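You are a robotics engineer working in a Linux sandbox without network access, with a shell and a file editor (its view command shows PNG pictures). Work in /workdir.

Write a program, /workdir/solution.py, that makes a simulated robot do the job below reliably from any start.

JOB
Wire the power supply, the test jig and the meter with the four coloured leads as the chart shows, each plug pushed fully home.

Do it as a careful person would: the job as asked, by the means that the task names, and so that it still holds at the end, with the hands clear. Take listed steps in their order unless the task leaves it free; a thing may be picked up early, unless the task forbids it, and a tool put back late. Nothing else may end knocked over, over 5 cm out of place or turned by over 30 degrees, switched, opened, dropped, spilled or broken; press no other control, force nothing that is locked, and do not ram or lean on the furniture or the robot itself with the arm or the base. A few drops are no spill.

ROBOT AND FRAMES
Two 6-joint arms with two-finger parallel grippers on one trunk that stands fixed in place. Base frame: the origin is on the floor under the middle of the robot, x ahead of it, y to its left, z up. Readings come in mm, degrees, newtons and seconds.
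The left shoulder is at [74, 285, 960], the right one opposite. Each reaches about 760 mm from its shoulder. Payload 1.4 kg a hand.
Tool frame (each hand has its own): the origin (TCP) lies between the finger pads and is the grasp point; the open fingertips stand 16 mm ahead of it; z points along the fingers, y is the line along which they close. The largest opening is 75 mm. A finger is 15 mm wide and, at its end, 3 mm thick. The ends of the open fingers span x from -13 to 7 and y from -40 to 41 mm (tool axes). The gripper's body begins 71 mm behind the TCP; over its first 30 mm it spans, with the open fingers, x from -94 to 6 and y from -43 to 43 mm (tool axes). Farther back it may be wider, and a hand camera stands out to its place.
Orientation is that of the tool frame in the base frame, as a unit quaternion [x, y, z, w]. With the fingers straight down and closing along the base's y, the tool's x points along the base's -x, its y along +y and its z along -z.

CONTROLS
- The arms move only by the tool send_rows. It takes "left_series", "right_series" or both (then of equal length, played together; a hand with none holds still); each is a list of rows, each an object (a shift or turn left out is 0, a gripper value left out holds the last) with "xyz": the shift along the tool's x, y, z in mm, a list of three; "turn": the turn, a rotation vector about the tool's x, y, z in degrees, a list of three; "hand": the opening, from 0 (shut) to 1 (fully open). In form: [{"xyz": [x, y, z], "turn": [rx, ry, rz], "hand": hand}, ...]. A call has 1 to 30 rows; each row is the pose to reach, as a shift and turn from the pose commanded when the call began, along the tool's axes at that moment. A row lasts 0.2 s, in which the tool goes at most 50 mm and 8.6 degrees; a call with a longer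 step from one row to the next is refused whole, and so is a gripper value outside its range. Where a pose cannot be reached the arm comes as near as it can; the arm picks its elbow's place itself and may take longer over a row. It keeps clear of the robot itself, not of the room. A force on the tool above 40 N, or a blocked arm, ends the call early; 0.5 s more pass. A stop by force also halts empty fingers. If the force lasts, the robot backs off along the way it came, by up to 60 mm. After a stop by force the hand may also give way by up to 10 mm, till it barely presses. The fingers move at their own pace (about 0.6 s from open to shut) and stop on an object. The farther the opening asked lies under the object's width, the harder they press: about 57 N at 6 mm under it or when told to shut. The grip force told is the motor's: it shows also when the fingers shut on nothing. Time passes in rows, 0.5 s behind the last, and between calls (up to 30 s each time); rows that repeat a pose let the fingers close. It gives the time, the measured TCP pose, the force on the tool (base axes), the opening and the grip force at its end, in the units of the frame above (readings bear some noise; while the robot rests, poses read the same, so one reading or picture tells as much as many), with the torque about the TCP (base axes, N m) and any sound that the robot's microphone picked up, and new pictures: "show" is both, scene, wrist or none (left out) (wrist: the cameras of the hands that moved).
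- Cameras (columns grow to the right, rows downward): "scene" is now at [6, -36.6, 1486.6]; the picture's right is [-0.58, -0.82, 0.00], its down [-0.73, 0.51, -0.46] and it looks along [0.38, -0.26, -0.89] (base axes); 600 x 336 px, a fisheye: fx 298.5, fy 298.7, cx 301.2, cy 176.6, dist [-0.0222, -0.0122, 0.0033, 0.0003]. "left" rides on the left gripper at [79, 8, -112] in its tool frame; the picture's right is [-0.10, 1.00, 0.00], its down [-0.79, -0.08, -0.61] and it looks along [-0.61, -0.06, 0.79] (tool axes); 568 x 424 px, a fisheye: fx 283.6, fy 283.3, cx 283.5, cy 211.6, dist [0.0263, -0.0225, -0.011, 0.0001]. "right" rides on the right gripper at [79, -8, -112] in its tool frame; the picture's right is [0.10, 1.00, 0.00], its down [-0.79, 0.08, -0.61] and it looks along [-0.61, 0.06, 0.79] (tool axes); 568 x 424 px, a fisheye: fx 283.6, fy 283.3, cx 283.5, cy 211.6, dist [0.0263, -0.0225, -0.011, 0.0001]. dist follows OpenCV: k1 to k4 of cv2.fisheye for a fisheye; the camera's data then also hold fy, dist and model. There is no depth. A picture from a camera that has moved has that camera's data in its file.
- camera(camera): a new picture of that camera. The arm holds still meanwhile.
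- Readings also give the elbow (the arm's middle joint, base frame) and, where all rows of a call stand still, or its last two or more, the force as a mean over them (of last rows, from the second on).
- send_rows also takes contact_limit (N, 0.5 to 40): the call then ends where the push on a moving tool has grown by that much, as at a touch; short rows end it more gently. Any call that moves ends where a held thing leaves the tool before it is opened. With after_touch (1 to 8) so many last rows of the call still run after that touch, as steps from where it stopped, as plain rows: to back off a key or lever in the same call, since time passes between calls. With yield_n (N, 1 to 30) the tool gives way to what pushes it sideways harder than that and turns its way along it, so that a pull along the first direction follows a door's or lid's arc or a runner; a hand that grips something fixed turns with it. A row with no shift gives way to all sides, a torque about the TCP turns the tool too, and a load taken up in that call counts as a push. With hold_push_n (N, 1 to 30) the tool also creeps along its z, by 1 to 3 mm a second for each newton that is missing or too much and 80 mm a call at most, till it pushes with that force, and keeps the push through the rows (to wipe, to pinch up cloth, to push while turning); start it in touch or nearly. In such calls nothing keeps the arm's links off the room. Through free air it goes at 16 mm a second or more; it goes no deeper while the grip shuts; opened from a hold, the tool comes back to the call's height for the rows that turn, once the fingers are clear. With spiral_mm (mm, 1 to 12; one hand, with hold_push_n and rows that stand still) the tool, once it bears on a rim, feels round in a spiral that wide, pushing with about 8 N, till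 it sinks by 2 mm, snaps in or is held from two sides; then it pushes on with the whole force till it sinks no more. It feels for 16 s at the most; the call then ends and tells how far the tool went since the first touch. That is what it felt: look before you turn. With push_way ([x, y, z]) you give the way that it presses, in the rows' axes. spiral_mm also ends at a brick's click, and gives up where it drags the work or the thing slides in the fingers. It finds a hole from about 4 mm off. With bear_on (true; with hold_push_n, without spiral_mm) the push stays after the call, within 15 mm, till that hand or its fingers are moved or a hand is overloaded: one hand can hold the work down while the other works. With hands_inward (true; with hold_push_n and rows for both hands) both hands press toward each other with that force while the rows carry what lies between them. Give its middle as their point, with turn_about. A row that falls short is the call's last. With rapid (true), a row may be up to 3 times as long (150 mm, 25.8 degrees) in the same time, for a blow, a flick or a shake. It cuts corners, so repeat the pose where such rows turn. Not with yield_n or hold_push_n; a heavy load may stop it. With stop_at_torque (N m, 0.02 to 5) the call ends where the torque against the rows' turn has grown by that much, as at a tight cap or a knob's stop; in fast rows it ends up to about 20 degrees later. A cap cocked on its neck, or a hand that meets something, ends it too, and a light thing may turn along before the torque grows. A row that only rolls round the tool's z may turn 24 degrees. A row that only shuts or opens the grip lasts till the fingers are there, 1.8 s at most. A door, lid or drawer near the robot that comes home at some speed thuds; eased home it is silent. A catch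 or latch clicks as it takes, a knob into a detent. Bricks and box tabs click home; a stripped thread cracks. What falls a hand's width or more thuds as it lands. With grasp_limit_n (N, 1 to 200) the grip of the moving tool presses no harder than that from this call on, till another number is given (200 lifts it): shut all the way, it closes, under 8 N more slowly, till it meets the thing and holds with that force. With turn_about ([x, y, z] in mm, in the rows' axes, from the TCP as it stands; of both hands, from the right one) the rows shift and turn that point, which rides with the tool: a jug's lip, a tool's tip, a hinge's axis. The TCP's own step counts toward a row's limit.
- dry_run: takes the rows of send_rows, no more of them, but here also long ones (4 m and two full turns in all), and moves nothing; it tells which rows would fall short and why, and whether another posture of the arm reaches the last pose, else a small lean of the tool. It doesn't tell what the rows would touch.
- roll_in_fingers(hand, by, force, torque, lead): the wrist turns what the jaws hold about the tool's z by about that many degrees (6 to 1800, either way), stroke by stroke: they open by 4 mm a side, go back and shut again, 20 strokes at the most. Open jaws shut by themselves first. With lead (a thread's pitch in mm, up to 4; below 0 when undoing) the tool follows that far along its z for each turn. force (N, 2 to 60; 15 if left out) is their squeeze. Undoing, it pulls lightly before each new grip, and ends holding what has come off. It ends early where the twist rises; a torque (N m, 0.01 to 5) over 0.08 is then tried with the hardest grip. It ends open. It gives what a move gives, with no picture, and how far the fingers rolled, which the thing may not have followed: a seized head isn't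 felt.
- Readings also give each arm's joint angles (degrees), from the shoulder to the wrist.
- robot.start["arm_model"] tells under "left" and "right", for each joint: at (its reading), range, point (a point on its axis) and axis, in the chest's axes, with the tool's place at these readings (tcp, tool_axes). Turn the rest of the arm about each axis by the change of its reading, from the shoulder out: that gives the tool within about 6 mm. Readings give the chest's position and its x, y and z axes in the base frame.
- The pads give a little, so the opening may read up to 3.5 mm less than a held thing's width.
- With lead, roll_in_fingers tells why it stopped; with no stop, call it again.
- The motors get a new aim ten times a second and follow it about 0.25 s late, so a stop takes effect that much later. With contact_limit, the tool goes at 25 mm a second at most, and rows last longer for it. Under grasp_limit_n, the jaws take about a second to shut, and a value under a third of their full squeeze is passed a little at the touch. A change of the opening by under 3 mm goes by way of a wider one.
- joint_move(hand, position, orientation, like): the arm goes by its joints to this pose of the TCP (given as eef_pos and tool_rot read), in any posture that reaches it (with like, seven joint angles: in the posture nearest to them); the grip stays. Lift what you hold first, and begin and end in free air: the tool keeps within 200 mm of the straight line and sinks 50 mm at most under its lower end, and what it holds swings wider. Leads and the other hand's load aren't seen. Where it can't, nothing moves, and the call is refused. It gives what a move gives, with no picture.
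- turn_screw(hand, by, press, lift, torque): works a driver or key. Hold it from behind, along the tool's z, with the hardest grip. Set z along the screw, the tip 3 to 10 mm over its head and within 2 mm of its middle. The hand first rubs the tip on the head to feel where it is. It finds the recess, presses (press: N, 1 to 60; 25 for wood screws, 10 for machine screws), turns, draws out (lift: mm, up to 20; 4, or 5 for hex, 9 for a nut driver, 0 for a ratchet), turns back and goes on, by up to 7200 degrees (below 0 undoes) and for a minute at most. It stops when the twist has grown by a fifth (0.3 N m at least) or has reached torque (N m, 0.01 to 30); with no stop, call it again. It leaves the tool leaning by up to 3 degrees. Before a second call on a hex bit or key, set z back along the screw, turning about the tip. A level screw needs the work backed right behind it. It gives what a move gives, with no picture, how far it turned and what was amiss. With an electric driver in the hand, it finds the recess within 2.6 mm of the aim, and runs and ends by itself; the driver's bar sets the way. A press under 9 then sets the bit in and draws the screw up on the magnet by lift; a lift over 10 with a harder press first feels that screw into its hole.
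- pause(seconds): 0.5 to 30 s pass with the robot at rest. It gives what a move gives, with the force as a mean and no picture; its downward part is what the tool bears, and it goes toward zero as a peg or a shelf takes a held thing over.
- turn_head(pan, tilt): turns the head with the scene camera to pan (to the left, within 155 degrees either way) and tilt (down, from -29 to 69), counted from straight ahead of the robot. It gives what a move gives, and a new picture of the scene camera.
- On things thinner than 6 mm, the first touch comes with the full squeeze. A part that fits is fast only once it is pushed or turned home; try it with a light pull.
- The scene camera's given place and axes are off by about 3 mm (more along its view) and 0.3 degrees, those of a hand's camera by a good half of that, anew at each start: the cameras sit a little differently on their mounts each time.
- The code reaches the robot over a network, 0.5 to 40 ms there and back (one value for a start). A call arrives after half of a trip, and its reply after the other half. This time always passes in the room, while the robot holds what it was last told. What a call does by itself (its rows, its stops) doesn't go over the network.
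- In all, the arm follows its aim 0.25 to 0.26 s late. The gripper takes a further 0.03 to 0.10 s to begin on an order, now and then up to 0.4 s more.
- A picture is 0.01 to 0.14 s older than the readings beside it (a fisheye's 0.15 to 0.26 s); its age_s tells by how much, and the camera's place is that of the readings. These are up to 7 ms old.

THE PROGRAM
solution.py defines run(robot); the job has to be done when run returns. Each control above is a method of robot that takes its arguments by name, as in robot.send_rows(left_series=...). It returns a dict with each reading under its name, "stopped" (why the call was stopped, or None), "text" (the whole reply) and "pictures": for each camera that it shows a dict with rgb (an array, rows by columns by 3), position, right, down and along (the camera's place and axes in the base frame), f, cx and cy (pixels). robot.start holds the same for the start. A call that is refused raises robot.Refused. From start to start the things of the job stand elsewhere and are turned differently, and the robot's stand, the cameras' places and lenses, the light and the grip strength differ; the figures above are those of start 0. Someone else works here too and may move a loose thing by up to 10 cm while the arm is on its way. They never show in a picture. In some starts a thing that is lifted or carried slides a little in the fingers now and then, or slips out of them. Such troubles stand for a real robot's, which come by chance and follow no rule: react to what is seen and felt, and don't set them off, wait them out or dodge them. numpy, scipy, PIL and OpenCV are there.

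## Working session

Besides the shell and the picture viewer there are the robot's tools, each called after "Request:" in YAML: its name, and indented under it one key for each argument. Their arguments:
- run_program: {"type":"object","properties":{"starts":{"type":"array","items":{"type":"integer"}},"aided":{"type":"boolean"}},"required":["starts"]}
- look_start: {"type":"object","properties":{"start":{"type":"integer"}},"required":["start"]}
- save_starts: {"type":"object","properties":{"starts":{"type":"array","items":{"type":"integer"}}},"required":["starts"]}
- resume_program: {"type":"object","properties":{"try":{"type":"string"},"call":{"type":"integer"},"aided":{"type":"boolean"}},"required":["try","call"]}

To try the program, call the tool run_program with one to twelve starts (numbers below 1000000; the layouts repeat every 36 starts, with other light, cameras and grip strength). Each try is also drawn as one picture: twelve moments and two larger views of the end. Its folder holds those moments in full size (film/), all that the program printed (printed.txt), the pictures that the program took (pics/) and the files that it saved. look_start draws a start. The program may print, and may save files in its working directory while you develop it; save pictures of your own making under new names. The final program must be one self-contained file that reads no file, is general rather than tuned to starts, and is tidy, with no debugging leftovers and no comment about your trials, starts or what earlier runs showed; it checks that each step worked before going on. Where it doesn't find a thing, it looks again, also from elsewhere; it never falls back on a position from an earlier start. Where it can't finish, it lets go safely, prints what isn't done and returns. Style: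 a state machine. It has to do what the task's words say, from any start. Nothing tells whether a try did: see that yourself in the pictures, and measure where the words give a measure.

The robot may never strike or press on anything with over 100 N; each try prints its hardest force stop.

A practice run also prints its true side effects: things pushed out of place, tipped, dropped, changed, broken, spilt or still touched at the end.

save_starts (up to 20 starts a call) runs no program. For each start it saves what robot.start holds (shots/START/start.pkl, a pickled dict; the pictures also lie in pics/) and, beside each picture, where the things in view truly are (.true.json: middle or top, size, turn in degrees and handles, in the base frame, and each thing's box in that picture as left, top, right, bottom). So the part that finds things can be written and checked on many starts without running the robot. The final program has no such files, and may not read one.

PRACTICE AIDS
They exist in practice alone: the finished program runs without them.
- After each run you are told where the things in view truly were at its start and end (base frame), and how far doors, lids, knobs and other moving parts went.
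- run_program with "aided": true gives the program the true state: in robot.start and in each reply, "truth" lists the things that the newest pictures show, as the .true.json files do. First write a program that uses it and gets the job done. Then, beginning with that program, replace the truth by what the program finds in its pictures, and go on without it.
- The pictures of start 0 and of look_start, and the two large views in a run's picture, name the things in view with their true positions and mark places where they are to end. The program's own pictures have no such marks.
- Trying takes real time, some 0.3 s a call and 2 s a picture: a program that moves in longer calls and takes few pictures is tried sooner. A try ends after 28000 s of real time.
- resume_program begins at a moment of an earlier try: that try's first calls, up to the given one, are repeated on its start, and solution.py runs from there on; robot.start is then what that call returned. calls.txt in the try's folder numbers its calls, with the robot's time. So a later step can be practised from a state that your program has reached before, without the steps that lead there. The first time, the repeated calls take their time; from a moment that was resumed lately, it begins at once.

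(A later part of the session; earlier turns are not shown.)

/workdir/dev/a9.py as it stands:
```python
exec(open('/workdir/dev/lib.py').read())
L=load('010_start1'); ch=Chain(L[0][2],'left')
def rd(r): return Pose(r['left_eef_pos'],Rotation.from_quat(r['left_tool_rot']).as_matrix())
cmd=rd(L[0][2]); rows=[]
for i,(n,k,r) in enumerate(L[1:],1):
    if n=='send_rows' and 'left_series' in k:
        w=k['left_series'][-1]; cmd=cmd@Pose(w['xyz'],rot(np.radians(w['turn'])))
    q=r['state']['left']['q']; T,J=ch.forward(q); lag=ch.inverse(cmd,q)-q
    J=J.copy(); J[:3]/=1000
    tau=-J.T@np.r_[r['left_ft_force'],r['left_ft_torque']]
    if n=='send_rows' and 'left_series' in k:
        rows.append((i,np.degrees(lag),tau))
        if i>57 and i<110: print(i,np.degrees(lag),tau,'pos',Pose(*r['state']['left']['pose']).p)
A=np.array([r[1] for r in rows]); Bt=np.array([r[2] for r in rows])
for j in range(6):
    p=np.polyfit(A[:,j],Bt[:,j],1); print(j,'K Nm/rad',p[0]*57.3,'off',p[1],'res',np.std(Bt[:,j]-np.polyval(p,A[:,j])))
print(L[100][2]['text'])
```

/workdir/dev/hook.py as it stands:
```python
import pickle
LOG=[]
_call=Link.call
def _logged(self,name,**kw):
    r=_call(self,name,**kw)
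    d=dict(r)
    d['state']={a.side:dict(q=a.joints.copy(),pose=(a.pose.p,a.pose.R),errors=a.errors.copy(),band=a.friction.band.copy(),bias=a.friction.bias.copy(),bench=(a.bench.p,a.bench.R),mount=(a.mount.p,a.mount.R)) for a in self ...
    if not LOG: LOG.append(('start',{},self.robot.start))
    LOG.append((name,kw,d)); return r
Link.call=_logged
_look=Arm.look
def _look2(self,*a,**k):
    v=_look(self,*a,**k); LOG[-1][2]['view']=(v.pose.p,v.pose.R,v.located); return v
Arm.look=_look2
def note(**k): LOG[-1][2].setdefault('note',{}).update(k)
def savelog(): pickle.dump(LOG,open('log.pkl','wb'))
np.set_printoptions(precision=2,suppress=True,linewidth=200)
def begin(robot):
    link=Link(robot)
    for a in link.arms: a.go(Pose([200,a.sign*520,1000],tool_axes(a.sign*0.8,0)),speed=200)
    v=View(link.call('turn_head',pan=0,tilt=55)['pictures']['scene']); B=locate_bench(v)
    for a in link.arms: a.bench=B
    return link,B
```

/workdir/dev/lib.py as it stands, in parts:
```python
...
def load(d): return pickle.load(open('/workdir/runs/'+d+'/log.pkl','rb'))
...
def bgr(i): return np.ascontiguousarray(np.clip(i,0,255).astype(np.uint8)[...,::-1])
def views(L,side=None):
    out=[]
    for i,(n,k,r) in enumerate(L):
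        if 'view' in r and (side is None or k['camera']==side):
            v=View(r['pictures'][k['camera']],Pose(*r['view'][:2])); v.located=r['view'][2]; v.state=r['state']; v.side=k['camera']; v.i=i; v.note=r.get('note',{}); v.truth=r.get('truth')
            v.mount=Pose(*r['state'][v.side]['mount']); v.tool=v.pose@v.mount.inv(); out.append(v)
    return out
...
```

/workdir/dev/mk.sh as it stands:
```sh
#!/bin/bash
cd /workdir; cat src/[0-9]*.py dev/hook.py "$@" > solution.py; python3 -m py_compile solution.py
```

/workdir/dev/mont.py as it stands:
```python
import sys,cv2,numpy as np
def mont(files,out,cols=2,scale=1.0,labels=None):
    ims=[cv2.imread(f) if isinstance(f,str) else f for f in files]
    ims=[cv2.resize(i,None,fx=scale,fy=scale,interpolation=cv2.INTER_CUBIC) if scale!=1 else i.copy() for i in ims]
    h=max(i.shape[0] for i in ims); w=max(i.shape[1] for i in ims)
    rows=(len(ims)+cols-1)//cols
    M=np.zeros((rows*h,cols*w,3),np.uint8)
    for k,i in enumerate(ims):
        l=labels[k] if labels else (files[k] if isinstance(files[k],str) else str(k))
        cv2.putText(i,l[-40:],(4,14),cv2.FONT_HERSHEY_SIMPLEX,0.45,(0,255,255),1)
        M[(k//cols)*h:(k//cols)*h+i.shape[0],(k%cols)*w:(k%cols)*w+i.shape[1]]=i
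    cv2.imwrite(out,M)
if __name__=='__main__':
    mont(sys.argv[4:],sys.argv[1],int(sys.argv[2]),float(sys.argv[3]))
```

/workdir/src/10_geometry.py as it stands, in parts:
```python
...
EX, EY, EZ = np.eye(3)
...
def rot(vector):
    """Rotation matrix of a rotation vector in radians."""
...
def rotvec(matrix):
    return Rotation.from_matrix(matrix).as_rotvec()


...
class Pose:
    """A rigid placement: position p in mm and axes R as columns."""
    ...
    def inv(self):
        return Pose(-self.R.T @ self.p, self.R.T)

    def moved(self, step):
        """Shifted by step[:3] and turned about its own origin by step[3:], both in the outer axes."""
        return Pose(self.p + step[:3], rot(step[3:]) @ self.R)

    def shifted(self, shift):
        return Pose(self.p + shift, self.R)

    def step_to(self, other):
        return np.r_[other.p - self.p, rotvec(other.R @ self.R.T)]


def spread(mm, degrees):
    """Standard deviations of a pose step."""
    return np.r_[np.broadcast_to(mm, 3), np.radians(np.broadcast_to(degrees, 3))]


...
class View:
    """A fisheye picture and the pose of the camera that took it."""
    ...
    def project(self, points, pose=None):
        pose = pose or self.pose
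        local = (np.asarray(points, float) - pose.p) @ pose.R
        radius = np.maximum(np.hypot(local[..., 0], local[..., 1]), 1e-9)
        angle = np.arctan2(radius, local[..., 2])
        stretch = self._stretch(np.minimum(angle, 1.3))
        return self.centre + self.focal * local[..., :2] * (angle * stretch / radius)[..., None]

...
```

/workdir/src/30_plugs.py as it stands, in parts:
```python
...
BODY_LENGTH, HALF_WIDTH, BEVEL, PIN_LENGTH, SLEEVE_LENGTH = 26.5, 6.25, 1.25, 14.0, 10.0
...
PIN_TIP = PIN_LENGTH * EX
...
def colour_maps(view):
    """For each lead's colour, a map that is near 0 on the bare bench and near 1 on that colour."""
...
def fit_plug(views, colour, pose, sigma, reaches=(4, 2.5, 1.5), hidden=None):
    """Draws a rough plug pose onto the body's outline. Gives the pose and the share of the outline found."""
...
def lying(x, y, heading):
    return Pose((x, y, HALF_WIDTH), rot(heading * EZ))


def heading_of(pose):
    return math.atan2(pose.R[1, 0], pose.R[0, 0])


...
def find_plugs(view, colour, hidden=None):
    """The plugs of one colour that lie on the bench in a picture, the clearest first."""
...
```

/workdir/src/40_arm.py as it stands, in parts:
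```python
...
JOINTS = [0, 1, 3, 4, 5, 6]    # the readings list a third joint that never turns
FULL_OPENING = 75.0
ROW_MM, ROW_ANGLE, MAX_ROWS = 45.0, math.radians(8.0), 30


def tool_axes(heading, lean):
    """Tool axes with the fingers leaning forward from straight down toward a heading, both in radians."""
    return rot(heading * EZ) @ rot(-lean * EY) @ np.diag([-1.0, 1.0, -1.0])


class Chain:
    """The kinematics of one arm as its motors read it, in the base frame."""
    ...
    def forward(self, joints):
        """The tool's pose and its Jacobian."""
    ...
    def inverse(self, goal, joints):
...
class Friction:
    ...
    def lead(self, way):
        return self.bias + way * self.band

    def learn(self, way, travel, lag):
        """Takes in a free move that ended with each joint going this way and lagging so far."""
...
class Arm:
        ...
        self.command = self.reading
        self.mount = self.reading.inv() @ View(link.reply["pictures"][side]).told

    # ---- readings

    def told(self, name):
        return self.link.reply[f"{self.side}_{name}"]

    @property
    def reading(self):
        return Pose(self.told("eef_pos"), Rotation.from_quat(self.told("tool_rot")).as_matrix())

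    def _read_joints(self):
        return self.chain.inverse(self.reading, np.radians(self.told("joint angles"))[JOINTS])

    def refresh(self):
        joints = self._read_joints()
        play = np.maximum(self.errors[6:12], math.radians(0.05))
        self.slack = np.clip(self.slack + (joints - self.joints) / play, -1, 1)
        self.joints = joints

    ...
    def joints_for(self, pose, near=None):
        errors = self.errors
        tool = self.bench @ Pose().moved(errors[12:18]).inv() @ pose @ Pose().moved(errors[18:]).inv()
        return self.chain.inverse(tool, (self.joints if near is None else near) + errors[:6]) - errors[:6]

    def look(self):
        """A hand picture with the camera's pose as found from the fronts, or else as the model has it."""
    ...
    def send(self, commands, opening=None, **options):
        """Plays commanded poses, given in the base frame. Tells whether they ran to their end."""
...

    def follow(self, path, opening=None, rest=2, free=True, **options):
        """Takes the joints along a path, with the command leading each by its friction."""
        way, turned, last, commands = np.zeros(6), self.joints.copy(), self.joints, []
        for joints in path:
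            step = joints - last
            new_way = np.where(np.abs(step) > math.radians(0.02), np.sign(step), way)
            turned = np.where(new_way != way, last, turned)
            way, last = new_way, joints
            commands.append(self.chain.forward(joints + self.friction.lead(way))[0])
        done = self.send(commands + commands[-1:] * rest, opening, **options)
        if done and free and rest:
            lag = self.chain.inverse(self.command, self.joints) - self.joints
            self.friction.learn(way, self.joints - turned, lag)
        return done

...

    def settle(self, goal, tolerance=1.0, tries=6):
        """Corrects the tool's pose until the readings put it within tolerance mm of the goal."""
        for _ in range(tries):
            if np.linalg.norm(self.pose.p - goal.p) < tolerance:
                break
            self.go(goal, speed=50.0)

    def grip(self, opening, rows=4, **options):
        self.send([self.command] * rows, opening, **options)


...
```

```bash
cd /workdir; sed -i "s/^    q=r\['state'\]/    if 'left_ft_force' not in r: continue\n    q=r['state']/" dev/a9.py; python3 dev/a9.py
```

```text
59 [-0.14  1.25 -1.55  0.72 -0.64 -0.72] [ 0.53  0.14 -1.85 -1.08 -0.47  0.11] pos [-74.55  49.44  53.58]
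60 [-0.31  1.22 -1.1  -1.42  0.65  0.98] [-0.37  0.22 -1.79 -1.17 -0.11  0.28] pos [-69.55  46.52  57.08]
61 [-0.16  0.05  0.39 -0.48 -0.57 -0.71] [-1.04  1.08  1.7   0.82  0.33 -0.22] pos [-68.52  46.62  56.92]
62 [ 0.23  1.17 -1.1   0.69  1.    0.93] [ 0.7  -0.72 -2.82 -1.56 -0.4   0.29] pos [-73.19  50.12  52.88]
63 [-0.12 -1.16  0.46 -0.78  0.97 -0.51] [-0.68  0.15  1.5   0.81  0.51 -0.22] pos [-68.74  48.08  57.2 ]
64 [ 0.1   1.22 -0.36  0.98 -0.71  0.93] [ 0.32  0.45 -0.69 -0.44 -0.32  0.14] pos [-72.64  48.24  53.84]
65 [-0.18  0.06 -1.14 -1.32 -0.57 -0.71] [-0.03 -0.59 -1.82 -1.04 -0.13  0.07] pos [-71.58  49.43  54.35]
68 [-0.36  1.23 -1.49  1.27 -0.95 -1.04] [ 0.25 -0.61 -2.84 -1.52 -0.32  0.04] pos [-53.54  48.43  54.48]
69 [-0.34  1.25 -1.12  0.89 -0.63 -0.8 ] [ 0.26  0.07 -1.93 -1.08 -0.36  0.  ] pos [-52.52  47.49  55.75]
70 [-0.27  1.23  0.8  -1.41  0.96  0.97] [-0.8   1.84  1.52  0.57  0.16  0.06] pos [-51.81  48.4   55.41]
71 [ 0.15 -1.11  0.58 -1.07  0.88  0.78] [-0.71 -0.22  1.66  0.95  0.53 -0.08] pos [-52.57  48.98  55.27]
72 [ 0.09  1.23 -1.19  1.02 -0.56 -0.81] [ 0.71 -0.56 -2.16 -1.15 -0.44  0.09] pos [-54.05  48.83  53.61]
73 [-0.15 -1.08 -1.19 -1.18  0.83  0.88] [ 0.35 -2.23 -2.41 -1.22  0.06  0.2 ] pos [-52.22  50.3   55.32]
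74 [ 0.07  1.22 -1.16 -1.25 -0.96 -0.87] [ 0.44 -0.05 -1.8  -1.11 -0.4   0.17] pos [-53.28  48.45  54.53]
77 [-0.32  1.48 -1.45  0.96 -0.7  -0.64] [ 0.63  0.06 -2.29 -1.33 -0.47  0.09] pos [-46.11  48.61  55.31]
78 [-0.33  1.32 -1.53  0.99  0.8   1.17] [ 0.78 -0.21 -2.34 -1.38 -0.44  0.33] pos [-45.73  49.33  53.32]
79 [-0.39 -1.08 -1.39  0.81 -0.73  0.93] [-0.1  -1.76 -1.66 -0.74  0.05  0.12] pos [-45.31  48.36  54.62]
80 [-0.22 -1.03  0.04 -0.31  0.91 -0.75] [-0.43 -0.21  1.52  0.92  0.43 -0.24] pos [-42.6   48.66  56.15]
81 [ 0.17  0.05 -1.32  1.01  0.86 -0.42] [ 0.48 -1.25 -2.36 -1.19 -0.14  0.03] pos [-45.61  50.48  53.77]
82 [ 0.16 -1.08  0.63 -1.5  -0.75  1.01] [-0.14 -0.02  0.95  0.48  0.05  0.05] pos [-44.53  48.77  55.13]
83 [ 0.2  -1.11  0.5  -0.44 -0.55 -0.6 ] [-0.89  0.16  1.66  0.94  0.45 -0.23] pos [-42.63  46.81  56.57]
86 [-0.09 -1.24 -1.24  1.25  1.01  1.08] [ 0.2  -2.34 -2.5  -1.14  0.06  0.19] pos [-46.1   50.81  52.97]
87 [ 0.14 -1.32 -1.03 -1.17  0.73 -0.8 ] [-0.04 -1.8  -1.51 -0.75  0.21  0.03] pos [-45.14  48.63  54.94]
88 [-0.29  0.96 -0.75 -1.27 -0.86 -0.62] [ 0.15  0.19 -1.86 -1.19 -0.35  0.11] pos [-42.14  47.64  55.7 ]
89 [-0.43  1.05 -0.97 -1.18 -0.95 -0.73] [ 0.02 -0.43 -2.85 -1.68 -0.34  0.13] pos [-41.13  47.09  55.67]
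90 [-0.53  1.23 -1.46 -0.9  -1.02 -0.81] [-0.01  0.52 -2.34 -1.42 -0.4   0.1 ] pos [-41.03  47.54  55.01]
91 [-0.65  1.38 -1.61 -1.26 -1.1  -0.74] [-0.21 -0.31 -3.43 -1.95 -0.3   0.05] pos [-40.66  47.64  54.97]
94 [-0.78  1.59 -1.92 -1.34 -1.19 -0.75] [ 0.04 -0.04 -3.32 -1.95 -0.43  0.1 ] pos [-40.45  47.82  54.96]
95 [-0.87  1.74 -1.84 -2.03 -1.14 -0.6 ] [-0.41  0.39 -3.51 -2.11 -0.43  0.11] pos [-40.1   47.89  55.11]
96 [-1.05  2.04 -2.08 -2.56 -1.21 -0.62] [-0.71  0.8  -3.56 -2.24 -0.44  0.08] pos [-39.86  48.06  55.26]
99 [-1.26  2.25 -2.08 -3.39 -1.3  -0.56] [-1.34  1.16 -3.74 -2.42 -0.32  0.05] pos [-39.51  48.01  55.39]
100 [-1.52  2.5  -2.16 -4.29 -1.52 -0.55] [-1.43  1.06 -4.06 -2.64 -0.31  0.08] pos [-38.88  48.    55.41]
103 [-1.68  2.87 -2.39 -5.1  -1.4  -0.42] [-1.58  1.77 -4.19 -2.87 -0.36  0.06] pos [-38.39  48.31  55.65]
104 [-1.84  3.17 -2.51 -6.07 -1.27 -0.44] [-1.96  2.31 -4.06 -2.91 -0.29  0.07] pos [-38.01  48.47  55.56]
107 [-1.98  2.9  -2.45 -6.95 -1.12 -0.51] [-1.82  1.91 -4.19 -3.   -0.32  0.09] pos [-37.67  48.72  51.85]
108 [-2.12  2.98 -2.75 -7.43 -1.06 -0.57] [-1.83  1.85 -4.37 -3.17 -0.34  0.1 ] pos [-37.08  49.19  50.08]
0 K Nm/rad 51.283584541324366 off 0.1395878434246196 res 0.5464125818118248
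1 K Nm/rad 28.521134146666693 off -0.2633697609102374 res 0.8225849741713757
2 K Nm/rad 101.89693143380634 off 0.14981076725523454 res 0.5604630140384095
3 K Nm/rad 14.238973558416223 off -0.6166834978132378 res 1.0056344625499716
4 K Nm/rad 1.1720801579610778 off -0.17950293644402174 res 0.3342588181807055
5 K Nm/rad 8.096687004115005 off 0.08252713181860001 res 0.13750994646965278
t: 111.0
left_eef_pos: [495.0, 53.5, 793.2]
left_tool_rot: [0.01, 0.927, 0.013, 0.375]
left_ft_force: [-18.2, 6.6, 8.0]
left_mean force: [-17.71, 7.19, 8.45]
left_ft_torque: [-0.11, -0.36, 0.19]
left_opening: 11.8
left_gripper_force: 50.9
left_joint angles: [35.5, 40.2, 0.0, 102.8, -0.8, 114.7, 25.7]
left_elbow: [214.8, 189.1, 1161.8]
right_eef_pos: [459.2, -54.3, 827.3]
right_tool_rot: [-0.506, 0.823, 0.132, 0.224]
right_ft_force: [-3.7, -2.2, 0.4]
right_mean force: [-4.09, -2.14, 0.66]
right_ft_torque: [0.03, -0.06, -0.04]
right_opening: 74.9
right_gripper_force: 0.1
right_joint angles: [28.6, 35.5, 0.0, 95.5, 23.2, 74.0, -30.8]
right_elbow: [212.0, -216.9, 1175.1]
left joints allow a turn about the tool's z of: [0.0, -90.0]
chest position: [-0.3, 0.1, 960.0]
chest axes: [[1.0, 0.0, 0.0004], [0.0, 1.0, 0.0], [-0.0004, 0.0, 1.0]]
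head pan, tilt: [0.1, 55.1]
```

```bash
cd /workdir; cat > dev/a10.py <<'E'
exec(open('/workdir/dev/lib.py').read())
L=load(sys.argv[1]); side=sys.argv[2]; lo,hi=int(sys.argv[3]),int(sys.argv[4]); ch=Chain(L[0][2],side)
def rd(r): return Pose(r[side+'_eef_pos'],Rotation.from_quat(r[side+'_tool_rot']).as_matrix())
cmd=rd(L[0][2]); ql=None
for i,(n,k,r) in enumerate(L[1:],1):
    mv=n=='send_rows' and side+'_series' in k
    if mv:
        w=k[side+'_series'][-1]; cmd=cmd@Pose(w['xyz'],rot(np.radians(w['turn'])))
    q=r['state'][side]['q']; lag=ch.inverse(cmd,q)-q
    if lo<=i<=hi and ql is not None and side+'_ft_force' in r: print(i,len(k.get(side+'_series',[])),' | '.join('%5.2f %5.2f'%(a,b) for a,b in zip(np.degrees(q-ql),np.degrees(lag))), np.degrees(r['state'][side]['band']) if i%10==0 else '')
    ql=q
E
python3 dev/a10.py 010_start1 left 19 88
```

```text
19 8 10.55  0.20 | -5.48  1.05 | 23.40  0.78 | -37.21 -1.28 | 28.07  0.84 |  7.85  0.51 
21 4  0.06  0.32 |  4.49  1.06 |  1.32  0.51 | -6.41 -1.17 |  0.22  1.08 | -1.08 -0.82 
22 3  0.00  0.38 |  0.05  1.08 | -0.70 -1.08 |  0.03  0.82 |  0.33  0.92 |  0.32  1.06 
23 3 -0.00  0.46 | -0.12  0.01 |  0.87  0.33 | -0.14  1.18 | -0.16 -0.60 |  0.26  1.01 
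24 3  0.11  0.43 |  0.23  0.90 | -1.06 -0.81 |  0.63  0.80 |  0.03 -0.68 |  0.16 -0.03 
25 3 -0.07  0.23 | -0.12 -1.44 |  0.49  0.95 | -0.24 -1.39 | -0.09 -0.67 | -0.13 -0.96 
26 3  0.03  0.47 | -0.03 -1.46 |  0.44  0.63 | -0.67 -0.89 |  0.31  0.71 | -0.27 -0.85 
27 3  0.15  0.37 |  0.09 -1.62 | -0.62 -0.72 |  1.42  0.32 |  0.05 -1.11 |  0.69  0.51 
29 5 -0.04  0.49 |  2.33  0.99 |  1.26  0.20 | -4.83 -0.61 | -0.51 -0.79 | -0.82 -0.90 
30 3  0.03  0.47 |  0.59  1.02 |  0.02 -1.45 | -0.14  1.01 |  0.05  0.91 |  0.05  1.00 [0.27 1.2  0.82 1.01 0.81 0.88]
33 3 -0.06  0.54 |  0.19  1.06 | -0.13 -1.31 |  0.09  0.71 | -0.08  1.02 | -0.11  1.12 
34 3  0.16  0.39 |  0.20  1.07 |  0.07 -1.37 | -0.22  0.71 |  0.26  0.76 |  0.11  1.02 
35 3 -0.12  0.27 |  0.15  1.13 | -0.22 -1.14 |  0.17  0.32 | -0.13  0.89 |  0.07  0.95 
36 3  0.03  0.48 |  0.17  1.16 | -0.12 -1.01 | -1.62 -0.38 | -0.07  0.96 |  0.15  0.80 
39 4  0.04  0.43 |  0.11  1.27 |  0.06 -1.05 |  0.16  1.32 |  0.09  0.87 | -0.13  0.89 
40 3 -0.08  0.24 |  0.58  0.90 | -0.14 -0.91 |  0.19  0.91 |  0.03  0.84 |  0.13  0.76 [0.27 1.2  0.82 1.01 0.81 0.88]
43 4  0.07  0.41 | -2.38 -1.55 | -0.15 -0.89 |  2.67  0.86 | -0.10  0.94 |  0.01  0.71 
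44 4  0.12  0.01 |  1.29  0.99 | -0.04 -0.86 | -1.42 -0.83 |  0.60  0.56 |  0.02  0.76 
45 3 -0.28  0.03 | -0.00  1.12 |  0.05 -0.15 |  0.06  1.52 | -0.80 -0.61 | -0.02  0.83 
46 3  0.21  0.41 |  0.02  1.24 | -0.04 -0.93 |  0.50  1.34 |  0.57  0.92 |  0.21  0.72 
47 3 -0.16  0.06 |  0.10  1.26 | -0.05 -0.12 | -0.48 -0.50 |  0.02 -0.85 | -0.31 -1.01 
48 3  0.11  0.47 | -0.08  0.14 |  0.66  0.08 |  0.83  1.07 | -0.18 -0.80 |  0.15  0.83 
49 3  0.05  0.19 |  0.14  1.22 | -1.08 -0.98 | -0.46 -1.09 |  0.40  0.60 |  0.09  0.79 
50 3 -0.20  0.16 | -0.06  0.07 |  0.50  0.51 | -0.41 -0.79 | -0.70 -0.64 | -0.37 -0.83 [0.22 1.22 0.76 1.03 0.82 0.89]
52 6  0.04  0.12 | -0.01  0.08 |  0.08  0.42 | -0.13 -0.66 | -0.06 -0.58 |  0.03 -0.87 
55 6  0.01  0.01 | -7.67 -1.37 | -0.70 -1.51 |  8.70  1.60 | -0.07 -0.67 | -0.11 -0.87 
58 0 -0.00  0.01 |  0.05 -1.42 | -0.18 -1.33 |  0.26  1.33 |  0.11 -0.78 |  0.14 -1.01 
59 11 -10.28 -0.14 | 10.78  1.25 | -16.26 -1.55 | -3.06  0.72 | -10.26 -0.64 | -16.50 -0.72 
60 3  0.01 -0.31 |  0.18  1.22 | -0.53 -1.10 | -0.85 -1.42 |  0.48  0.65 |  0.39  0.98 [0.22 1.23 0.79 1.04 0.81 0.88]
61 3 -0.28 -0.16 | -0.05  0.05 |  0.50  0.39 | -1.03 -0.48 | -0.72 -0.57 | -0.29 -0.71 
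62 3  0.12  0.23 |  0.09  1.17 | -0.14 -1.10 |  1.89  0.69 |  0.34  1.00 |  0.35  0.93 
63 3 -0.13 -0.12 | -0.16 -1.16 |  0.10  0.46 | -1.53 -0.78 |  0.07  0.97 | -0.58 -0.51 
64 3  0.28  0.10 |  0.13  1.22 |  0.05 -0.36 |  0.92  0.98 | -0.02 -0.71 |  0.71  0.93 
65 3 -0.26 -0.18 | -0.05  0.06 | -0.03 -1.14 | -0.07 -1.32 | -0.24 -0.57 | -0.46 -0.71 
68 4 -1.44 -0.36 |  2.20  1.23 | -3.77 -1.49 |  0.56  1.27 | -0.61 -0.95 | -0.98 -1.04 
69 3 -0.13 -0.34 |  0.01  1.25 | -0.66 -1.12 |  0.84  0.89 | -0.57 -0.63 | -0.50 -0.80 
70 3 -0.08 -0.27 |  0.09  1.23 |  0.02  0.80 | -0.24 -1.41 |  0.32  0.96 |  0.27  0.97 [0.2  1.21 0.79 1.05 0.8  0.86]
71 3  0.09  0.15 | -0.14 -1.11 |  0.55  0.58 | -0.53 -1.07 |  0.11  0.88 |  0.27  0.78 
72 3  0.08  0.09 |  0.09  1.23 | -0.07 -1.19 |  0.42  1.02 | -0.33 -0.56 | -0.43 -0.81 
73 3 -0.26 -0.15 | -0.09 -1.08 | -0.10 -1.19 | -0.01 -1.18 |  0.43  0.83 |  0.28  0.88 
74 3  0.33  0.07 |  0.10  1.22 | -0.06 -1.16 | -0.07 -1.25 | -0.04 -0.96 | -0.16 -0.87 
77 3 -0.76 -0.32 |  0.69  1.48 | -1.62 -1.45 |  0.76  0.96 | -0.87 -0.70 | -0.72 -0.64 
78 3 -0.01 -0.33 |  0.38  1.32 | -0.19 -1.53 |  0.03  0.99 |  0.39  0.80 |  0.27  1.17 
79 3  0.00 -0.39 | -0.07 -1.08 | -0.21 -1.39 |  0.28  0.81 | -0.25 -0.73 |  0.34  0.93 
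80 3 -0.21 -0.22 | -0.07 -1.03 |  0.37  0.04 | -1.32 -0.31 |  0.12  0.91 | -0.38 -0.75 [0.2  1.19 0.84 1.07 0.8  0.86]
81 3  0.20  0.17 |  0.10  0.05 | -0.52 -1.32 |  1.86  1.01 |  0.09  0.86 | -0.35 -0.42 
82 3  0.05  0.16 | -0.03 -1.08 | -0.03  0.63 | -0.45 -1.50 | -0.13 -0.75 |  0.72  1.01 
83 3 -0.03  0.20 | -0.04 -1.11 |  0.42  0.50 | -1.45 -0.44 | -0.22 -0.55 | -0.46 -0.60 
86 3 -0.20 -0.09 |  0.02 -1.24 | -0.12 -1.24 |  1.66  1.25 |  0.29  1.01 |  0.33  1.08 
87 3  0.32  0.14 | -0.02 -1.32 | -0.25 -1.03 | -0.19 -1.17 |  0.31  0.73 | -0.03 -0.80 
88 3 -0.27 -0.29 |  0.28  0.96 | -0.60 -0.75 | -0.03 -1.27 | -0.39 -0.86 | -0.46 -0.62 
```

```bash
cd /workdir; python3 - <<'E'
s=open('src/40_arm.py').read()
a=s.index('    def follow(self'); b=s.index('    def settle(self')
s=s[:a]+'''    def follow(self, path, opening=None, rest=2, free=True, loads=None, **options):
        """Takes the joints along a path. The command leads each joint by its friction and by its share of a load."""
        steps = np.diff([self.joints] + list(path), axis=0)
        ways = np.zeros_like(steps)
        ahead = np.cumsum(steps[::-1], axis=0)[::-1]
        for k in range(len(steps)):
            window = ahead[k] - (ahead[k + 4] if k + 4 < len(steps) else 0)
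            ways[k] = np.where(np.abs(window) > math.radians(0.03), np.sign(window), ways[k - 1])
        leads = [self.friction.lead(way) for way in ways]
        if loads is not None:
            leads = [lead + load for lead, load in zip(leads, loads)]
        aims = [joints + lead for joints, lead in zip(path, leads)]
        change = leads[0] - self.lag
        if np.abs(change).max() > math.radians(0.3):
            slack = np.clip(change, -0.3 * self.friction.band, 0.3 * self.friction.band)
            aims = [self.joints + leads[0] - slack, (self.joints + aims[0] + leads[0] - slack) / 2] + aims
        done = self.send([self.chain.forward(aim)[0] for aim in aims + aims[-1:] * rest], opening, **options)
        if done and free and rest:
            travel = np.where(ways == ways[-1], steps, 0).sum(axis=0) + self.joints - path[-1]
            self.friction.learn(ways[-1], travel, self.lag)
        return done

    def route(self, poses, speed):
        """Joint angles, row by row, along straight lines through these poses, easing off at the end."""
        poses = [self.pose] + list(poses)
        steps = [a.step_to(b) for a, b in zip(poses, poses[1:])]
        lengths = [max(np.linalg.norm(step[:3]), 280 * np.linalg.norm(step[3:]), 1e-6) for step in steps]
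        marks = np.r_[0, np.cumsum(lengths)]
        places, stride = [marks[-1]], min(0.2 * speed, marks[-1] / 8, 4.0)
        while places[0] > 1.3 * stride:
            places.insert(0, places[0] - stride)
            stride = min(0.2 * speed, 2 * stride)
        path = []
        for place in places:
            k = min(np.searchsorted(marks, place), len(steps)) - 1
            pose = poses[k].moved(steps[k] * (place - marks[k]) / lengths[k])
            path.append(self.joints_for(pose, path[-1] if path else None))
        return path

    def go(self, *poses, speed=150.0, **options):
        """Moves the tool along straight lines through poses in the bench frame, at speed mm a second."""
        path = self.route(poses, speed)
        slack, last = self.slack, self.joints - self.slack * self.errors[6:12]
        for k, joints in enumerate(path):
            slack = np.where(np.abs(joints - last) > math.radians(0.004), np.sign(joints - last), slack)
            path[k], last = joints + slack * self.errors[6:12], joints
        return self.follow(path, **options)

    def load(self, force, point):
        """How far the command must lead the joints for a point of the tool to push with this force."""
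        tool, jacobian = self.chain.forward(self.joints + self.errors[:6])
        force = self.bench.R @ force
        return jacobian.T @ np.r_[force, np.cross(tool.R @ point, force)] / STIFFNESS

'''+s[b:]
s=s.replace('''    def _read_joints(self):''','''    @property
    def lag(self):
        return self.chain.inverse(self.command, self.joints) - self.joints

    def _read_joints(self):''')
s=s.replace("FULL_OPENING = 75.0\n","FULL_OPENING = 75.0\nSTIFFNESS = np.array([80e3, 80e3, 80e3, 10e3, 10e3, 10e3])    # N mm to a radian\n")
s=s.replace("self.go(goal, speed=50.0)","self.go(goal, speed=20.0)")
open('src/40_arm.py','w').write(s)
E
cat > dev/e7.py <<'E'
rad=math.radians
def calib(link):
    for a in link.arms:
        for p,hd,ln in (((-150,a.sign*200,130),0,30),((-110,a.sign*130,90),0.2*a.sign,45),((-120,a.sign*190,80),-0.2*a.sign,45)):
            g=Pose(p,tool_axes(hd,rad(ln))); a.go(g); v=a.look()
def pick(L,c,P,lean=48):
    hd=heading_of(P)
    L.go(Pose(P((-40,0,60)),tool_axes(hd,rad(15))),opening=36); v=L.look()
    s,P=min(find_plugs(v,c),key=lambda m:np.linalg.norm(m[1].p-P.p))
    P,q=fit_plug([v],c,P,spread((3,3,1),(3,3,6))); print('fit',c,round(s,2),round(q,2),P.p,np.degrees(rotvec(P.R)))
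    hd=heading_of(P); P=lying(*P.p[:2],hd); M=tool_axes(hd,rad(lean))
    def at(z): return Pose(P((-BODY_LENGTH-1.5,0,z-HALF_WIDTH)),M)
    L.go(at(60),at(30)); print('at',at(30).step_to(L.pose)*[1,1,1,57,57,57]); v=L.look(); note(P=(P.p,P.R),c=c,what='pre')
    L.go(at(16),speed=20);  print('at',at(16).step_to(L.pose)*[1,1,1,57,57,57]); L.settle(at(16),0.7,3); L.look(); note(P=(P.p,P.R),c=c,what='down')
    L.grip(0,rows=6); print(L.told('opening'),L.told('gripper_force')); L.look()
    G=L.pose.inv()@P; note(G=(G.p,G.R),c=c,what='shut')
    L.go(L.pose.shifted([0,0,40]),speed=60); L.look(); note(G=(G.p,G.R),c=c,what='up')
    return G
def run(robot):
    try:
        link,B=begin(robot); L,Rr=link.arms
        head=View(link.reply['pictures']['scene']); head.pose=B.inv()@head.told
        calib(link)
        for c,sy in (('black',100),('red',50),('yellow',0),('blue',-100)):
            A,O=(L,Rr) if sy>0 else (Rr,L)
            Ps=sorted((p for s,p in find_plugs(head,c)[:2]),key=lambda p:abs(p.p[1]))
            O.go(O.pose.shifted([-30,0,80]),Pose((-150,O.sign*280,150),tool_axes(0,rad(30))))
            G=pick(A,c,Ps[0]); home=A.pose
            def to(x,dy=0,dz=0,pitch=0): return Pose((x,sy+dy,43+dz),rot(rad(pitch)*EY))@Pose(-PIN_TIP)@G.inv()
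            A.go(to(-60,0,20,25)); A.look(); note(G=(G.p,G.R),c=c,what='tilt')
            O.go(Pose((-85,sy+O.sign*110,110),tool_axes(-O.sign*rad(60),rad(25))),opening=75)
            for x in (-25,-12,-4):
                g=to(x); A.go(g,speed=60 if x==-25 else 10); e=[g.step_to(A.pose)[:3]]
                for k in range(2):
                    A.go(g,speed=10); e.append(g.step_to(A.pose)[:3])
                print('at',x,*e); A.look(); note(G=(G.p,G.R),c=c,what='x%d'%x); O.look()
            O.go(O.pose.shifted([-30,O.sign*100,80]))
            A.go(to(-40),home,home.shifted([0,0,-38])); A.grip(30); A.go(home.shifted([0,0,40]))
    finally:
        savelog()
E
dev/mk.sh dev/e7.py
```

```text
(no output)
```

Request:
run_program:
  starts: [1]
  aided: true

```text
start 1: the program ran to its end; ended at 615 s after 260 calls; force stops 6, the hardest at 84 N; side effects: none; picture: runs/011_start1/film.png
truly, at the start (base frame, mm): black test lead middle [351.0, 235.0, 743.0]; black plug middle [482.0, 265.0, 746.0], turned -111.0 degrees; black plug middle [428.0, 125.0, 746.0], turned -111.0 degrees; red test lead middle [284.0, -26.0, 744.0]; red plug middle [384.0, 62.0, 746.0], turned -84.0 degrees; red plug middle [406.0, -85.0, 746.0], turned -82.0 degrees; blue test lead middle [309.0, -54.0, 743.0]; blue plug middle [440.0, -17.0, 746.0], turned -107.0 degrees; blue plug middle [390.0, -159.0, 746.0], turned -108.0 degrees; yellow test lead middle [310.0, -240.0, 743.0]; yellow plug middle [444.0, -234.0, 746.0], turned -121.0 degrees; yellow plug middle [366.0, -362.0, 746.0], turned -121.0 degrees
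truly, at the end (base frame, mm): black test lead middle [351.0, 235.0, 743.0]; black plug middle [482.0, 265.0, 746.0], turned -111.0 degrees; black plug middle [428.0, 125.0, 746.0], turned -111.0 degrees; red test lead middle [284.0, -26.0, 744.0]; red plug middle [384.0, 62.0, 746.0], turned -84.0 degrees; red plug middle [406.0, -85.0, 746.0], turned -82.0 degrees; blue test lead middle [310.0, -52.0, 743.0]; blue plug middle [440.0, -19.0, 746.0], turned -108.0 degrees; blue plug middle [389.0, -158.0, 746.0], turned -108.0 degrees; yellow test lead middle [312.0, -202.0, 744.0]; yellow plug middle [443.0, -230.0, 746.0], turned -127.0 degrees; yellow plug middle [371.0, -294.0, 746.0], turned -114.0 degrees
fit black 0.5 0.49 [-94.54  86.36   6.31] [  0.81   1.87 158.09]
at [-30.99  33.5   33.73 -23.94   6.86 -86.44]
at [ 15.4   96.78  15.36  -1.81  -5.79 -76.38]
0.0 37.3
at -25 [ 40.58 108.93 102.12] [124.19 202.25 314.69] [219.53 265.35 334.62]
at -12 [207.82 225.71 329.59] [208.72 214.84 348.71] [209.82 210.33 361.01]
at -4 [204.79 213.14 384.44] [203.14 215.73 387.33] [191.99 165.55 487.42]
fit red 0.74 0.82 [-139.98   61.37    5.89] [-6.86  0.05  1.74]
at [-220.46  434.18  298.5    44.46   29.03   78.36]
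at [-323.82  442.56  443.49   77.78   30.62   84.59]
0.0 39.0
at -25 [-121.14    3.41  -37.91] [-110.33   -0.89  -40.91] [-107.81    5.38  -52.02]
at -12 [-110.5    17.97  -56.41] [-140.63   17.71  -67.38] [-146.16   13.37  -83.39]
at -4 [-145.93   66.12  -81.02] [-122.59    8.43 -277.47] [ -60.08  -86.19 -242.57]
fit yellow 0.83 1.0 [ -82.86 -238.54    6.7 ] [  0.76  -2.15 -30.9 ]
at [ 3.44  2.38 -1.76  0.14 -0.29 -0.59]
at [ 0.45 -0.75  0.02 -0.42  0.08  0.38]
11.8 50.8
at -25 [ 6.54 -5.64  2.73] [ 0.66 -0.7  -0.18] [-0.3  -2.41 -1.23]
at -12 [0.17 0.79 6.19] [1.95 1.87 1.46] [-0.45 -1.24 -1.78]
at -4 [-0.68 -1.01  0.99] [-1.04 -0.32 -1.34] [0.78 1.43 1.56]
fit blue 0.85 1.0 [-85.27 -20.13   6.37] [ -1.22  -0.91 -17.58]
at [ 2.63  0.34 -3.69 -0.72  0.07 -0.24]
at [ 1.89 -0.05  1.36 -0.48 -0.13 -0.1 ]
12.0 50.8
at -25 [5.69 2.03 6.59] [ 0.41  0.48 -0.17] [-1.06 -1.63 -1.26]
at -12 [0.13 0.59 1.26] [1.08 0.01 0.23] [-1.53 -1.29 -1.17]
at -4 [1.17 1.56 1.88] [-1.12 -0.48 -1.77] [1.52 0.01 0.74]
```

```bash
cd /workdir; cat > dev/a11.py <<'E'
exec(open('/workdir/dev/lib.py').read())
L=load('011_start1'); VL=views(L,'left')
v=VL[3]; print(v.i,v.located)
F=find_plugs(v,'black'); print([(round(s,2),p.p.round(),round(math.degrees(heading_of(p)))) for s,p in F])
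cv2.imwrite('v/a.png',np.hstack([bgr(v.rgb),bgr(np.repeat(colour_maps(v)['black'][...,None],3,2)*200+30)]))
for i,(n,k,r) in enumerate(L[:40]):
    if n=='send_rows' and (r['stopped'] or 'short' in r['text'] or 'reach' in r['text']): print(i,r['stopped'],[l for l in r['text'].split('\n') if not l.startswith(('left_','right_','chest','head','t:'))])
print([ (i,r.get('note',{}).get('what')) for i,(n,k,r) in enumerate(L) if 'note' in r])
E
python3 dev/a11.py; python3 dev/a10.py 011_start1 right 205 255
```

```text
18 True
[(np.float32(0.54), array([-43., 259.,   6.]), -24), (np.float32(0.5), array([-94.,  88.,   6.]), 156), (np.float32(0.4), array([-126., -150.,    6.]), -18), (np.float32(0.4), array([-85.,  -3.,   6.]), -6), (np.float32(0.39), array([-59., 143.,   6.]), -168), (np.float32(0.39), array([-122.,  -66.,    6.]), 24), (np.float32(0.34), array([-131.,  279.,    6.]), 174), (np.float32(0.31), array([-184.,   73.,    6.]), 180), (np.float32(0.31), array([-115., -192.,    6.]), 132)]
19 None ['left hand out of reach, approached as far as the arm can: row 17 (row 17: joint 4 at its end (1 is at the shoulder); short by 5.0 mm and 7.0 degrees)', "left joints allow a turn about the tool's z of: [0.0, -10.0]"]
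20 None ['left hand out of reach, approached as far as the arm can: row 1 (row 1: joint 4 at its end (1 is at the shoulder); short by 1.0 mm and 4.0 degrees)', "left joints allow a turn about the tool's z of: [0.0, -10.0]"]
23 None ['left hand out of reach, approached as far as the arm can: row 12 (row 12: joint 6 at its end (1 is at the shoulder); short by 0.0 mm and 3.0 degrees)', "left joints allow a turn about the tool's z of: [240.0, 0.0]"]
24 None ['left hand out of reach, approached as far as the arm can: row 4 (row 4: joint 6 at its end (1 is at the shoulder); short by 1.0 mm and 3.0 degrees)', "left joints allow a turn about the tool's z of: [240.0, 0.0]"]
25 None ['left hand out of reach, approached as far as the arm can: row 5 (row 5: joint 6 at its end (1 is at the shoulder); short by 2.0 mm and 3.0 degrees)', "left joints allow a turn about the tool's z of: [240.0, 0.0]"]
26 stopped in row 26 (left hand): the force on the tool passed its limit at 41 N (the readings are from after the stop); the commanded pose is now the measured one ["left joints allow a turn about the tool's z of: [230.0, 0.0]", 'stops so far: 1, the hardest at 41 N', 'stopped in row 26 (left hand): the force on the tool passed its limit at 41 N (the readings are from after the stop); the commanded pose is now the measured one']
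27 None ['left hand out of reach, approached as far as the arm can: row 1 (row 1: joint 6 at its end (1 is at the shoulder); short by 5.0 mm and 3.0 degrees)', "left joints allow a turn about the tool's z of: [240.0, 0.0]", 'stops so far: 1, the hardest at 41 N']
28 None ['left hand out of reach, approached as far as the arm can: row 5 (row 5: joint 6 at its end (1 is at the shoulder); short by 4.0 mm and 2.0 degrees)', "left joints allow a turn about the tool's z of: [240.0, 0.0]", 'stops so far: 1, the hardest at 41 N']
29 None ['left hand out of reach, approached as far as the arm can: row 4 (row 4: joint 6 at its end (1 is at the shoulder); short by 3.0 mm and 2.0 degrees)', "left joints allow a turn about the tool's z of: [240.0, 0.0]", 'stops so far: 1, the hardest at 41 N']
30 None ['left hand out of reach, approached as far as the arm can: row 8 (row 8: joint 6 at its end (1 is at the shoulder); short by 3.0 mm and 2.0 degrees)', "left joints allow a turn about the tool's z of: [240.0, 0.0]", 'stops so far: 1, the hardest at 41 N']
31 None ['left hand out of reach, approached as far as the arm can: row 1 (row 1: joint 6 at its end (1 is at the shoulder); short by 11.0 mm and 6.0 degrees)', "left joints allow a turn about the tool's z of: [240.0, 0.0]", 'stops so far: 1, the hardest at 41 N']
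32 None ['left hand out of reach, approached as far as the arm can: row 2 (row 2: joint 6 at its end (1 is at the shoulder); short by 7.0 mm and 2.0 degrees)', "left joints allow a turn about the tool's z of: [240.0, 0.0]", 'stops so far: 1, the hardest at 41 N']
34 stopped in row 6 (left hand): the arm was blocked (hand on something outside); the commanded pose is now the measured one ["left joints allow a turn about the tool's z of: [240.0, 0.0]", 'stops so far: 2, the hardest at 41 N', 'stopped in row 6 (left hand): the arm was blocked (hand on something outside); the commanded pose is now the measured one']
38 None ['left hand out of reach, approached as far as the arm can: row 18 (row 18: joint 4 at its end (1 is at the shoulder); short by 13.0 mm and 6.0 degrees)', "left joints allow a turn about the tool's z of: [0.0, -90.0]", 'stops so far: 2, the hardest at 41 N']
[(21, 'pre'), (35, 'down'), (37, 'shut'), (39, 'up'), (42, 'tilt'), (58, 'x-25'), (72, 'x-12'), (92, 'x-4'), (105, 'pre'), (133, 'down'), (135, 'shut'), (137, 'up'), (140, 'tilt'), (149, 'x-25'), (161, 'x-12'), (178, 'x-4'), (191, 'pre'), (195, 'down'), (197, 'shut'), (199, 'up'), (201, 'tilt'), (206, 'x-25'), (211, 'x-12'), (216, 'x-4'), (228, 'pre'), (233, 'down'), (235, 'shut'), (237, 'up'), (239, 'tilt'), (245, 'x-25'), (250, 'x-12'), (255, 'x-4')]
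205 7 -0.51  0.50 |  0.06  0.38 | -0.53 -0.89 |  1.40  1.87 | -0.49 -3.09 |  0.21  0.20 
208 11 -1.10  0.47 |  0.61  2.50 | -2.95 -1.04 |  0.95  1.58 | -0.96 -2.88 | -0.89 -0.92 
209 8  0.34  1.21 |  1.12  2.20 | -0.85 -0.35 | -0.02 -0.34 |  0.36 -1.22 | -0.11 -0.86 
210 7 -0.35  0.50 | -0.15 -0.22 |  1.13  0.88 | -0.78  0.15 |  0.06 -2.14 | -0.06  0.37 [0.38 1.19 0.86 0.91 0.85 0.51]
213 9 -0.69  0.48 |  0.59  2.53 | -1.87 -1.29 |  0.86  2.25 | -0.63 -3.01 | -0.58 -0.66 
214 7  0.06  0.80 |  0.45  2.40 | -0.53 -1.25 |  0.58  1.98 | -0.27 -2.80 |  0.18  0.41 
215 7 -0.00  0.86 | -0.18  0.05 | -0.33 -0.05 | -0.03 -0.09 |  0.03 -0.88 |  0.09  0.36 
218 0 -0.00  0.86 | -0.01  0.06 | -0.00 -0.05 |  0.02 -0.11 | -0.00 -0.88 | -0.00  0.36 
219 0  0.01  0.86 | -0.01  0.06 | -0.03 -0.02 |  0.06 -0.17 |  0.04 -0.92 |  0.12  0.23 
220 16 -18.10  0.58 | -13.25  2.31 | 38.99  0.24 | -18.74 -0.14 |  7.74 -1.25 | 12.55 -1.14 [0.38 1.2  0.86 0.96 0.89 0.53]
221 4  0.05  0.52 |  0.44  1.86 |  0.18  0.06 | -0.74  0.60 |  0.05 -1.31 |  0.15 -1.29 
222 9 -0.91 -0.19 | -16.92  0.57 | -2.72 -2.57 | 19.41  2.09 | -0.99 -2.56 | -1.41 -2.49 
223 0 -0.05 -0.14 |  0.03  0.55 | -0.22 -2.35 |  0.32  1.77 | -0.05 -2.51 |  0.13 -2.63 
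224 0  0.00 -0.14 | -0.03  0.58 | -0.02 -2.33 |  0.05  1.72 | -0.00 -2.51 |  0.00 -2.63 
225 14 16.63  1.12 | 32.53  2.76 | -55.95 -1.39 | 47.52  1.87 | -24.25 -2.53 | 13.27 -0.96 
227 13  9.88  1.08 | -2.43  1.57 | 23.79  1.67 | -35.28 -0.75 | 31.15 -1.25 |  1.58 -0.99 
229 8  0.09  1.12 |  1.13  1.43 |  0.87  2.32 | -2.22 -1.42 | -0.03 -3.40 | -0.26 -1.92 
230 7 -0.07  1.22 | -0.26 -0.93 |  1.23  1.75 | -1.34 -0.76 | -0.51 -3.24 |  0.03 -0.67 [0.37 1.19 0.92 0.98 0.9  0.54]
231 7  0.04  1.23 |  0.14  0.12 | -0.62  0.04 |  0.95  0.88 |  0.09 -1.41 |  0.18 -0.69 
232 7  0.01  1.29 | -0.15 -0.92 |  0.04  1.92 | -0.22 -1.13 | -0.01 -1.37 | -0.10 -0.57 
234 6  0.17  1.12 | -0.02 -0.90 |  0.39  1.53 | -0.88 -0.25 |  0.59 -1.96 | -0.02 -0.55 
236 9 -0.35  0.48 | -5.13 -1.49 | -0.50 -0.46 |  6.58  0.91 | -0.10 -3.21 | -0.47 -1.35 
238 11 -19.55  0.12 | -9.87  2.34 | -0.17 -2.85 | 11.05  2.88 | -32.66 -2.46 | -29.18 -2.26 
240 0 -0.01  0.13 |  0.01  2.33 | -0.04 -2.82 |  0.03  2.85 | -0.00 -2.46 | -0.01 -2.25 [0.38 1.21 0.95 0.98 0.9  0.54]
241 0 -0.01  0.14 |  0.01  2.33 | -0.04 -2.78 |  0.03  2.82 | -0.00 -2.46 | -0.01 -2.24 
242 15  3.35  0.87 |  1.30  2.44 | 18.72  0.37 | -42.54  0.28 | 14.18 -1.38 | -5.52 -1.41 
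243 9 -0.39  0.10 |  0.30  2.31 |  1.11  0.39 | -0.74  0.42 | -0.79 -3.04 |  0.48 -0.09 
244 7 -0.11  0.18 | -0.17 -0.09 |  0.38  0.09 |  0.01  2.50 |  0.20 -1.32 |  0.24 -0.07 
247 11 -1.09  0.25 |  1.50  2.54 | -3.44 -1.66 |  1.54  2.13 | -1.26 -2.70 | -0.53 -1.48 
248 7  0.40  1.00 |  0.32  2.43 |  0.07  0.39 | -0.60  0.32 |  0.60 -1.11 | -0.27 -1.40 
249 7  0.01  0.63 | -0.21  0.07 |  0.41  0.06 |  0.21  2.27 | -0.16 -2.91 |  0.16 -0.37 
252 9 -0.92  0.21 |  1.01  2.61 | -2.37 -1.68 |  0.57  2.35 | -0.73 -2.68 | -0.66 -1.44 
253 7  0.03  0.55 |  0.29  2.45 |  0.23  0.21 |  0.22  2.20 |  0.30 -0.95 |  0.07 -0.32 
254 7 -0.13  0.30 | -0.18  0.02 | -0.06 -1.73 | -0.60  0.68 | -0.00 -1.82 | -0.32 -1.18 
```

View /workdir/v/a.png

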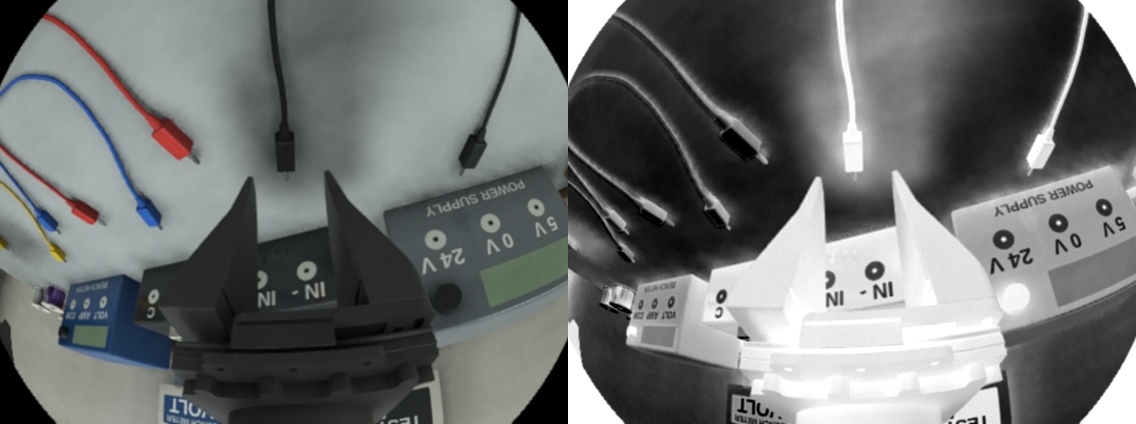

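```bash
cd /workdir; cat > dev/a12.py <<'E'
exec(open('/workdir/dev/lib.py').read())
L=load('011_start1'); 
ims=[]
for side,idx in (('left',3),('right',1),('right',-3)):
    v=views(L,side)[idx]; w=[r for n,k,r in L[:v.i+1] if side+'_opening' in r][-1][side+'_opening']/2
    im=bgr(v.rgb)
    for s in (-1,1):
        pts=np.array([(8,w,17),(8,w+4,17),(-2,w,17),(-10,w,8),(-31,w,-15),(-58,w,-38),(9,w+30,-45),(9,w,-45),(8,w+10,-5)])*[1,s,1]
        px=v.project(v.tool(pts)); cv2.polylines(im,[cv2.convexHull(np.rint(px).astype(np.int32))],True,(0,255,0))
    ims.append(im)
mont(ims,'v/a.png',2,1)
E
python3 dev/a12.py
```

```text
(no output)
```

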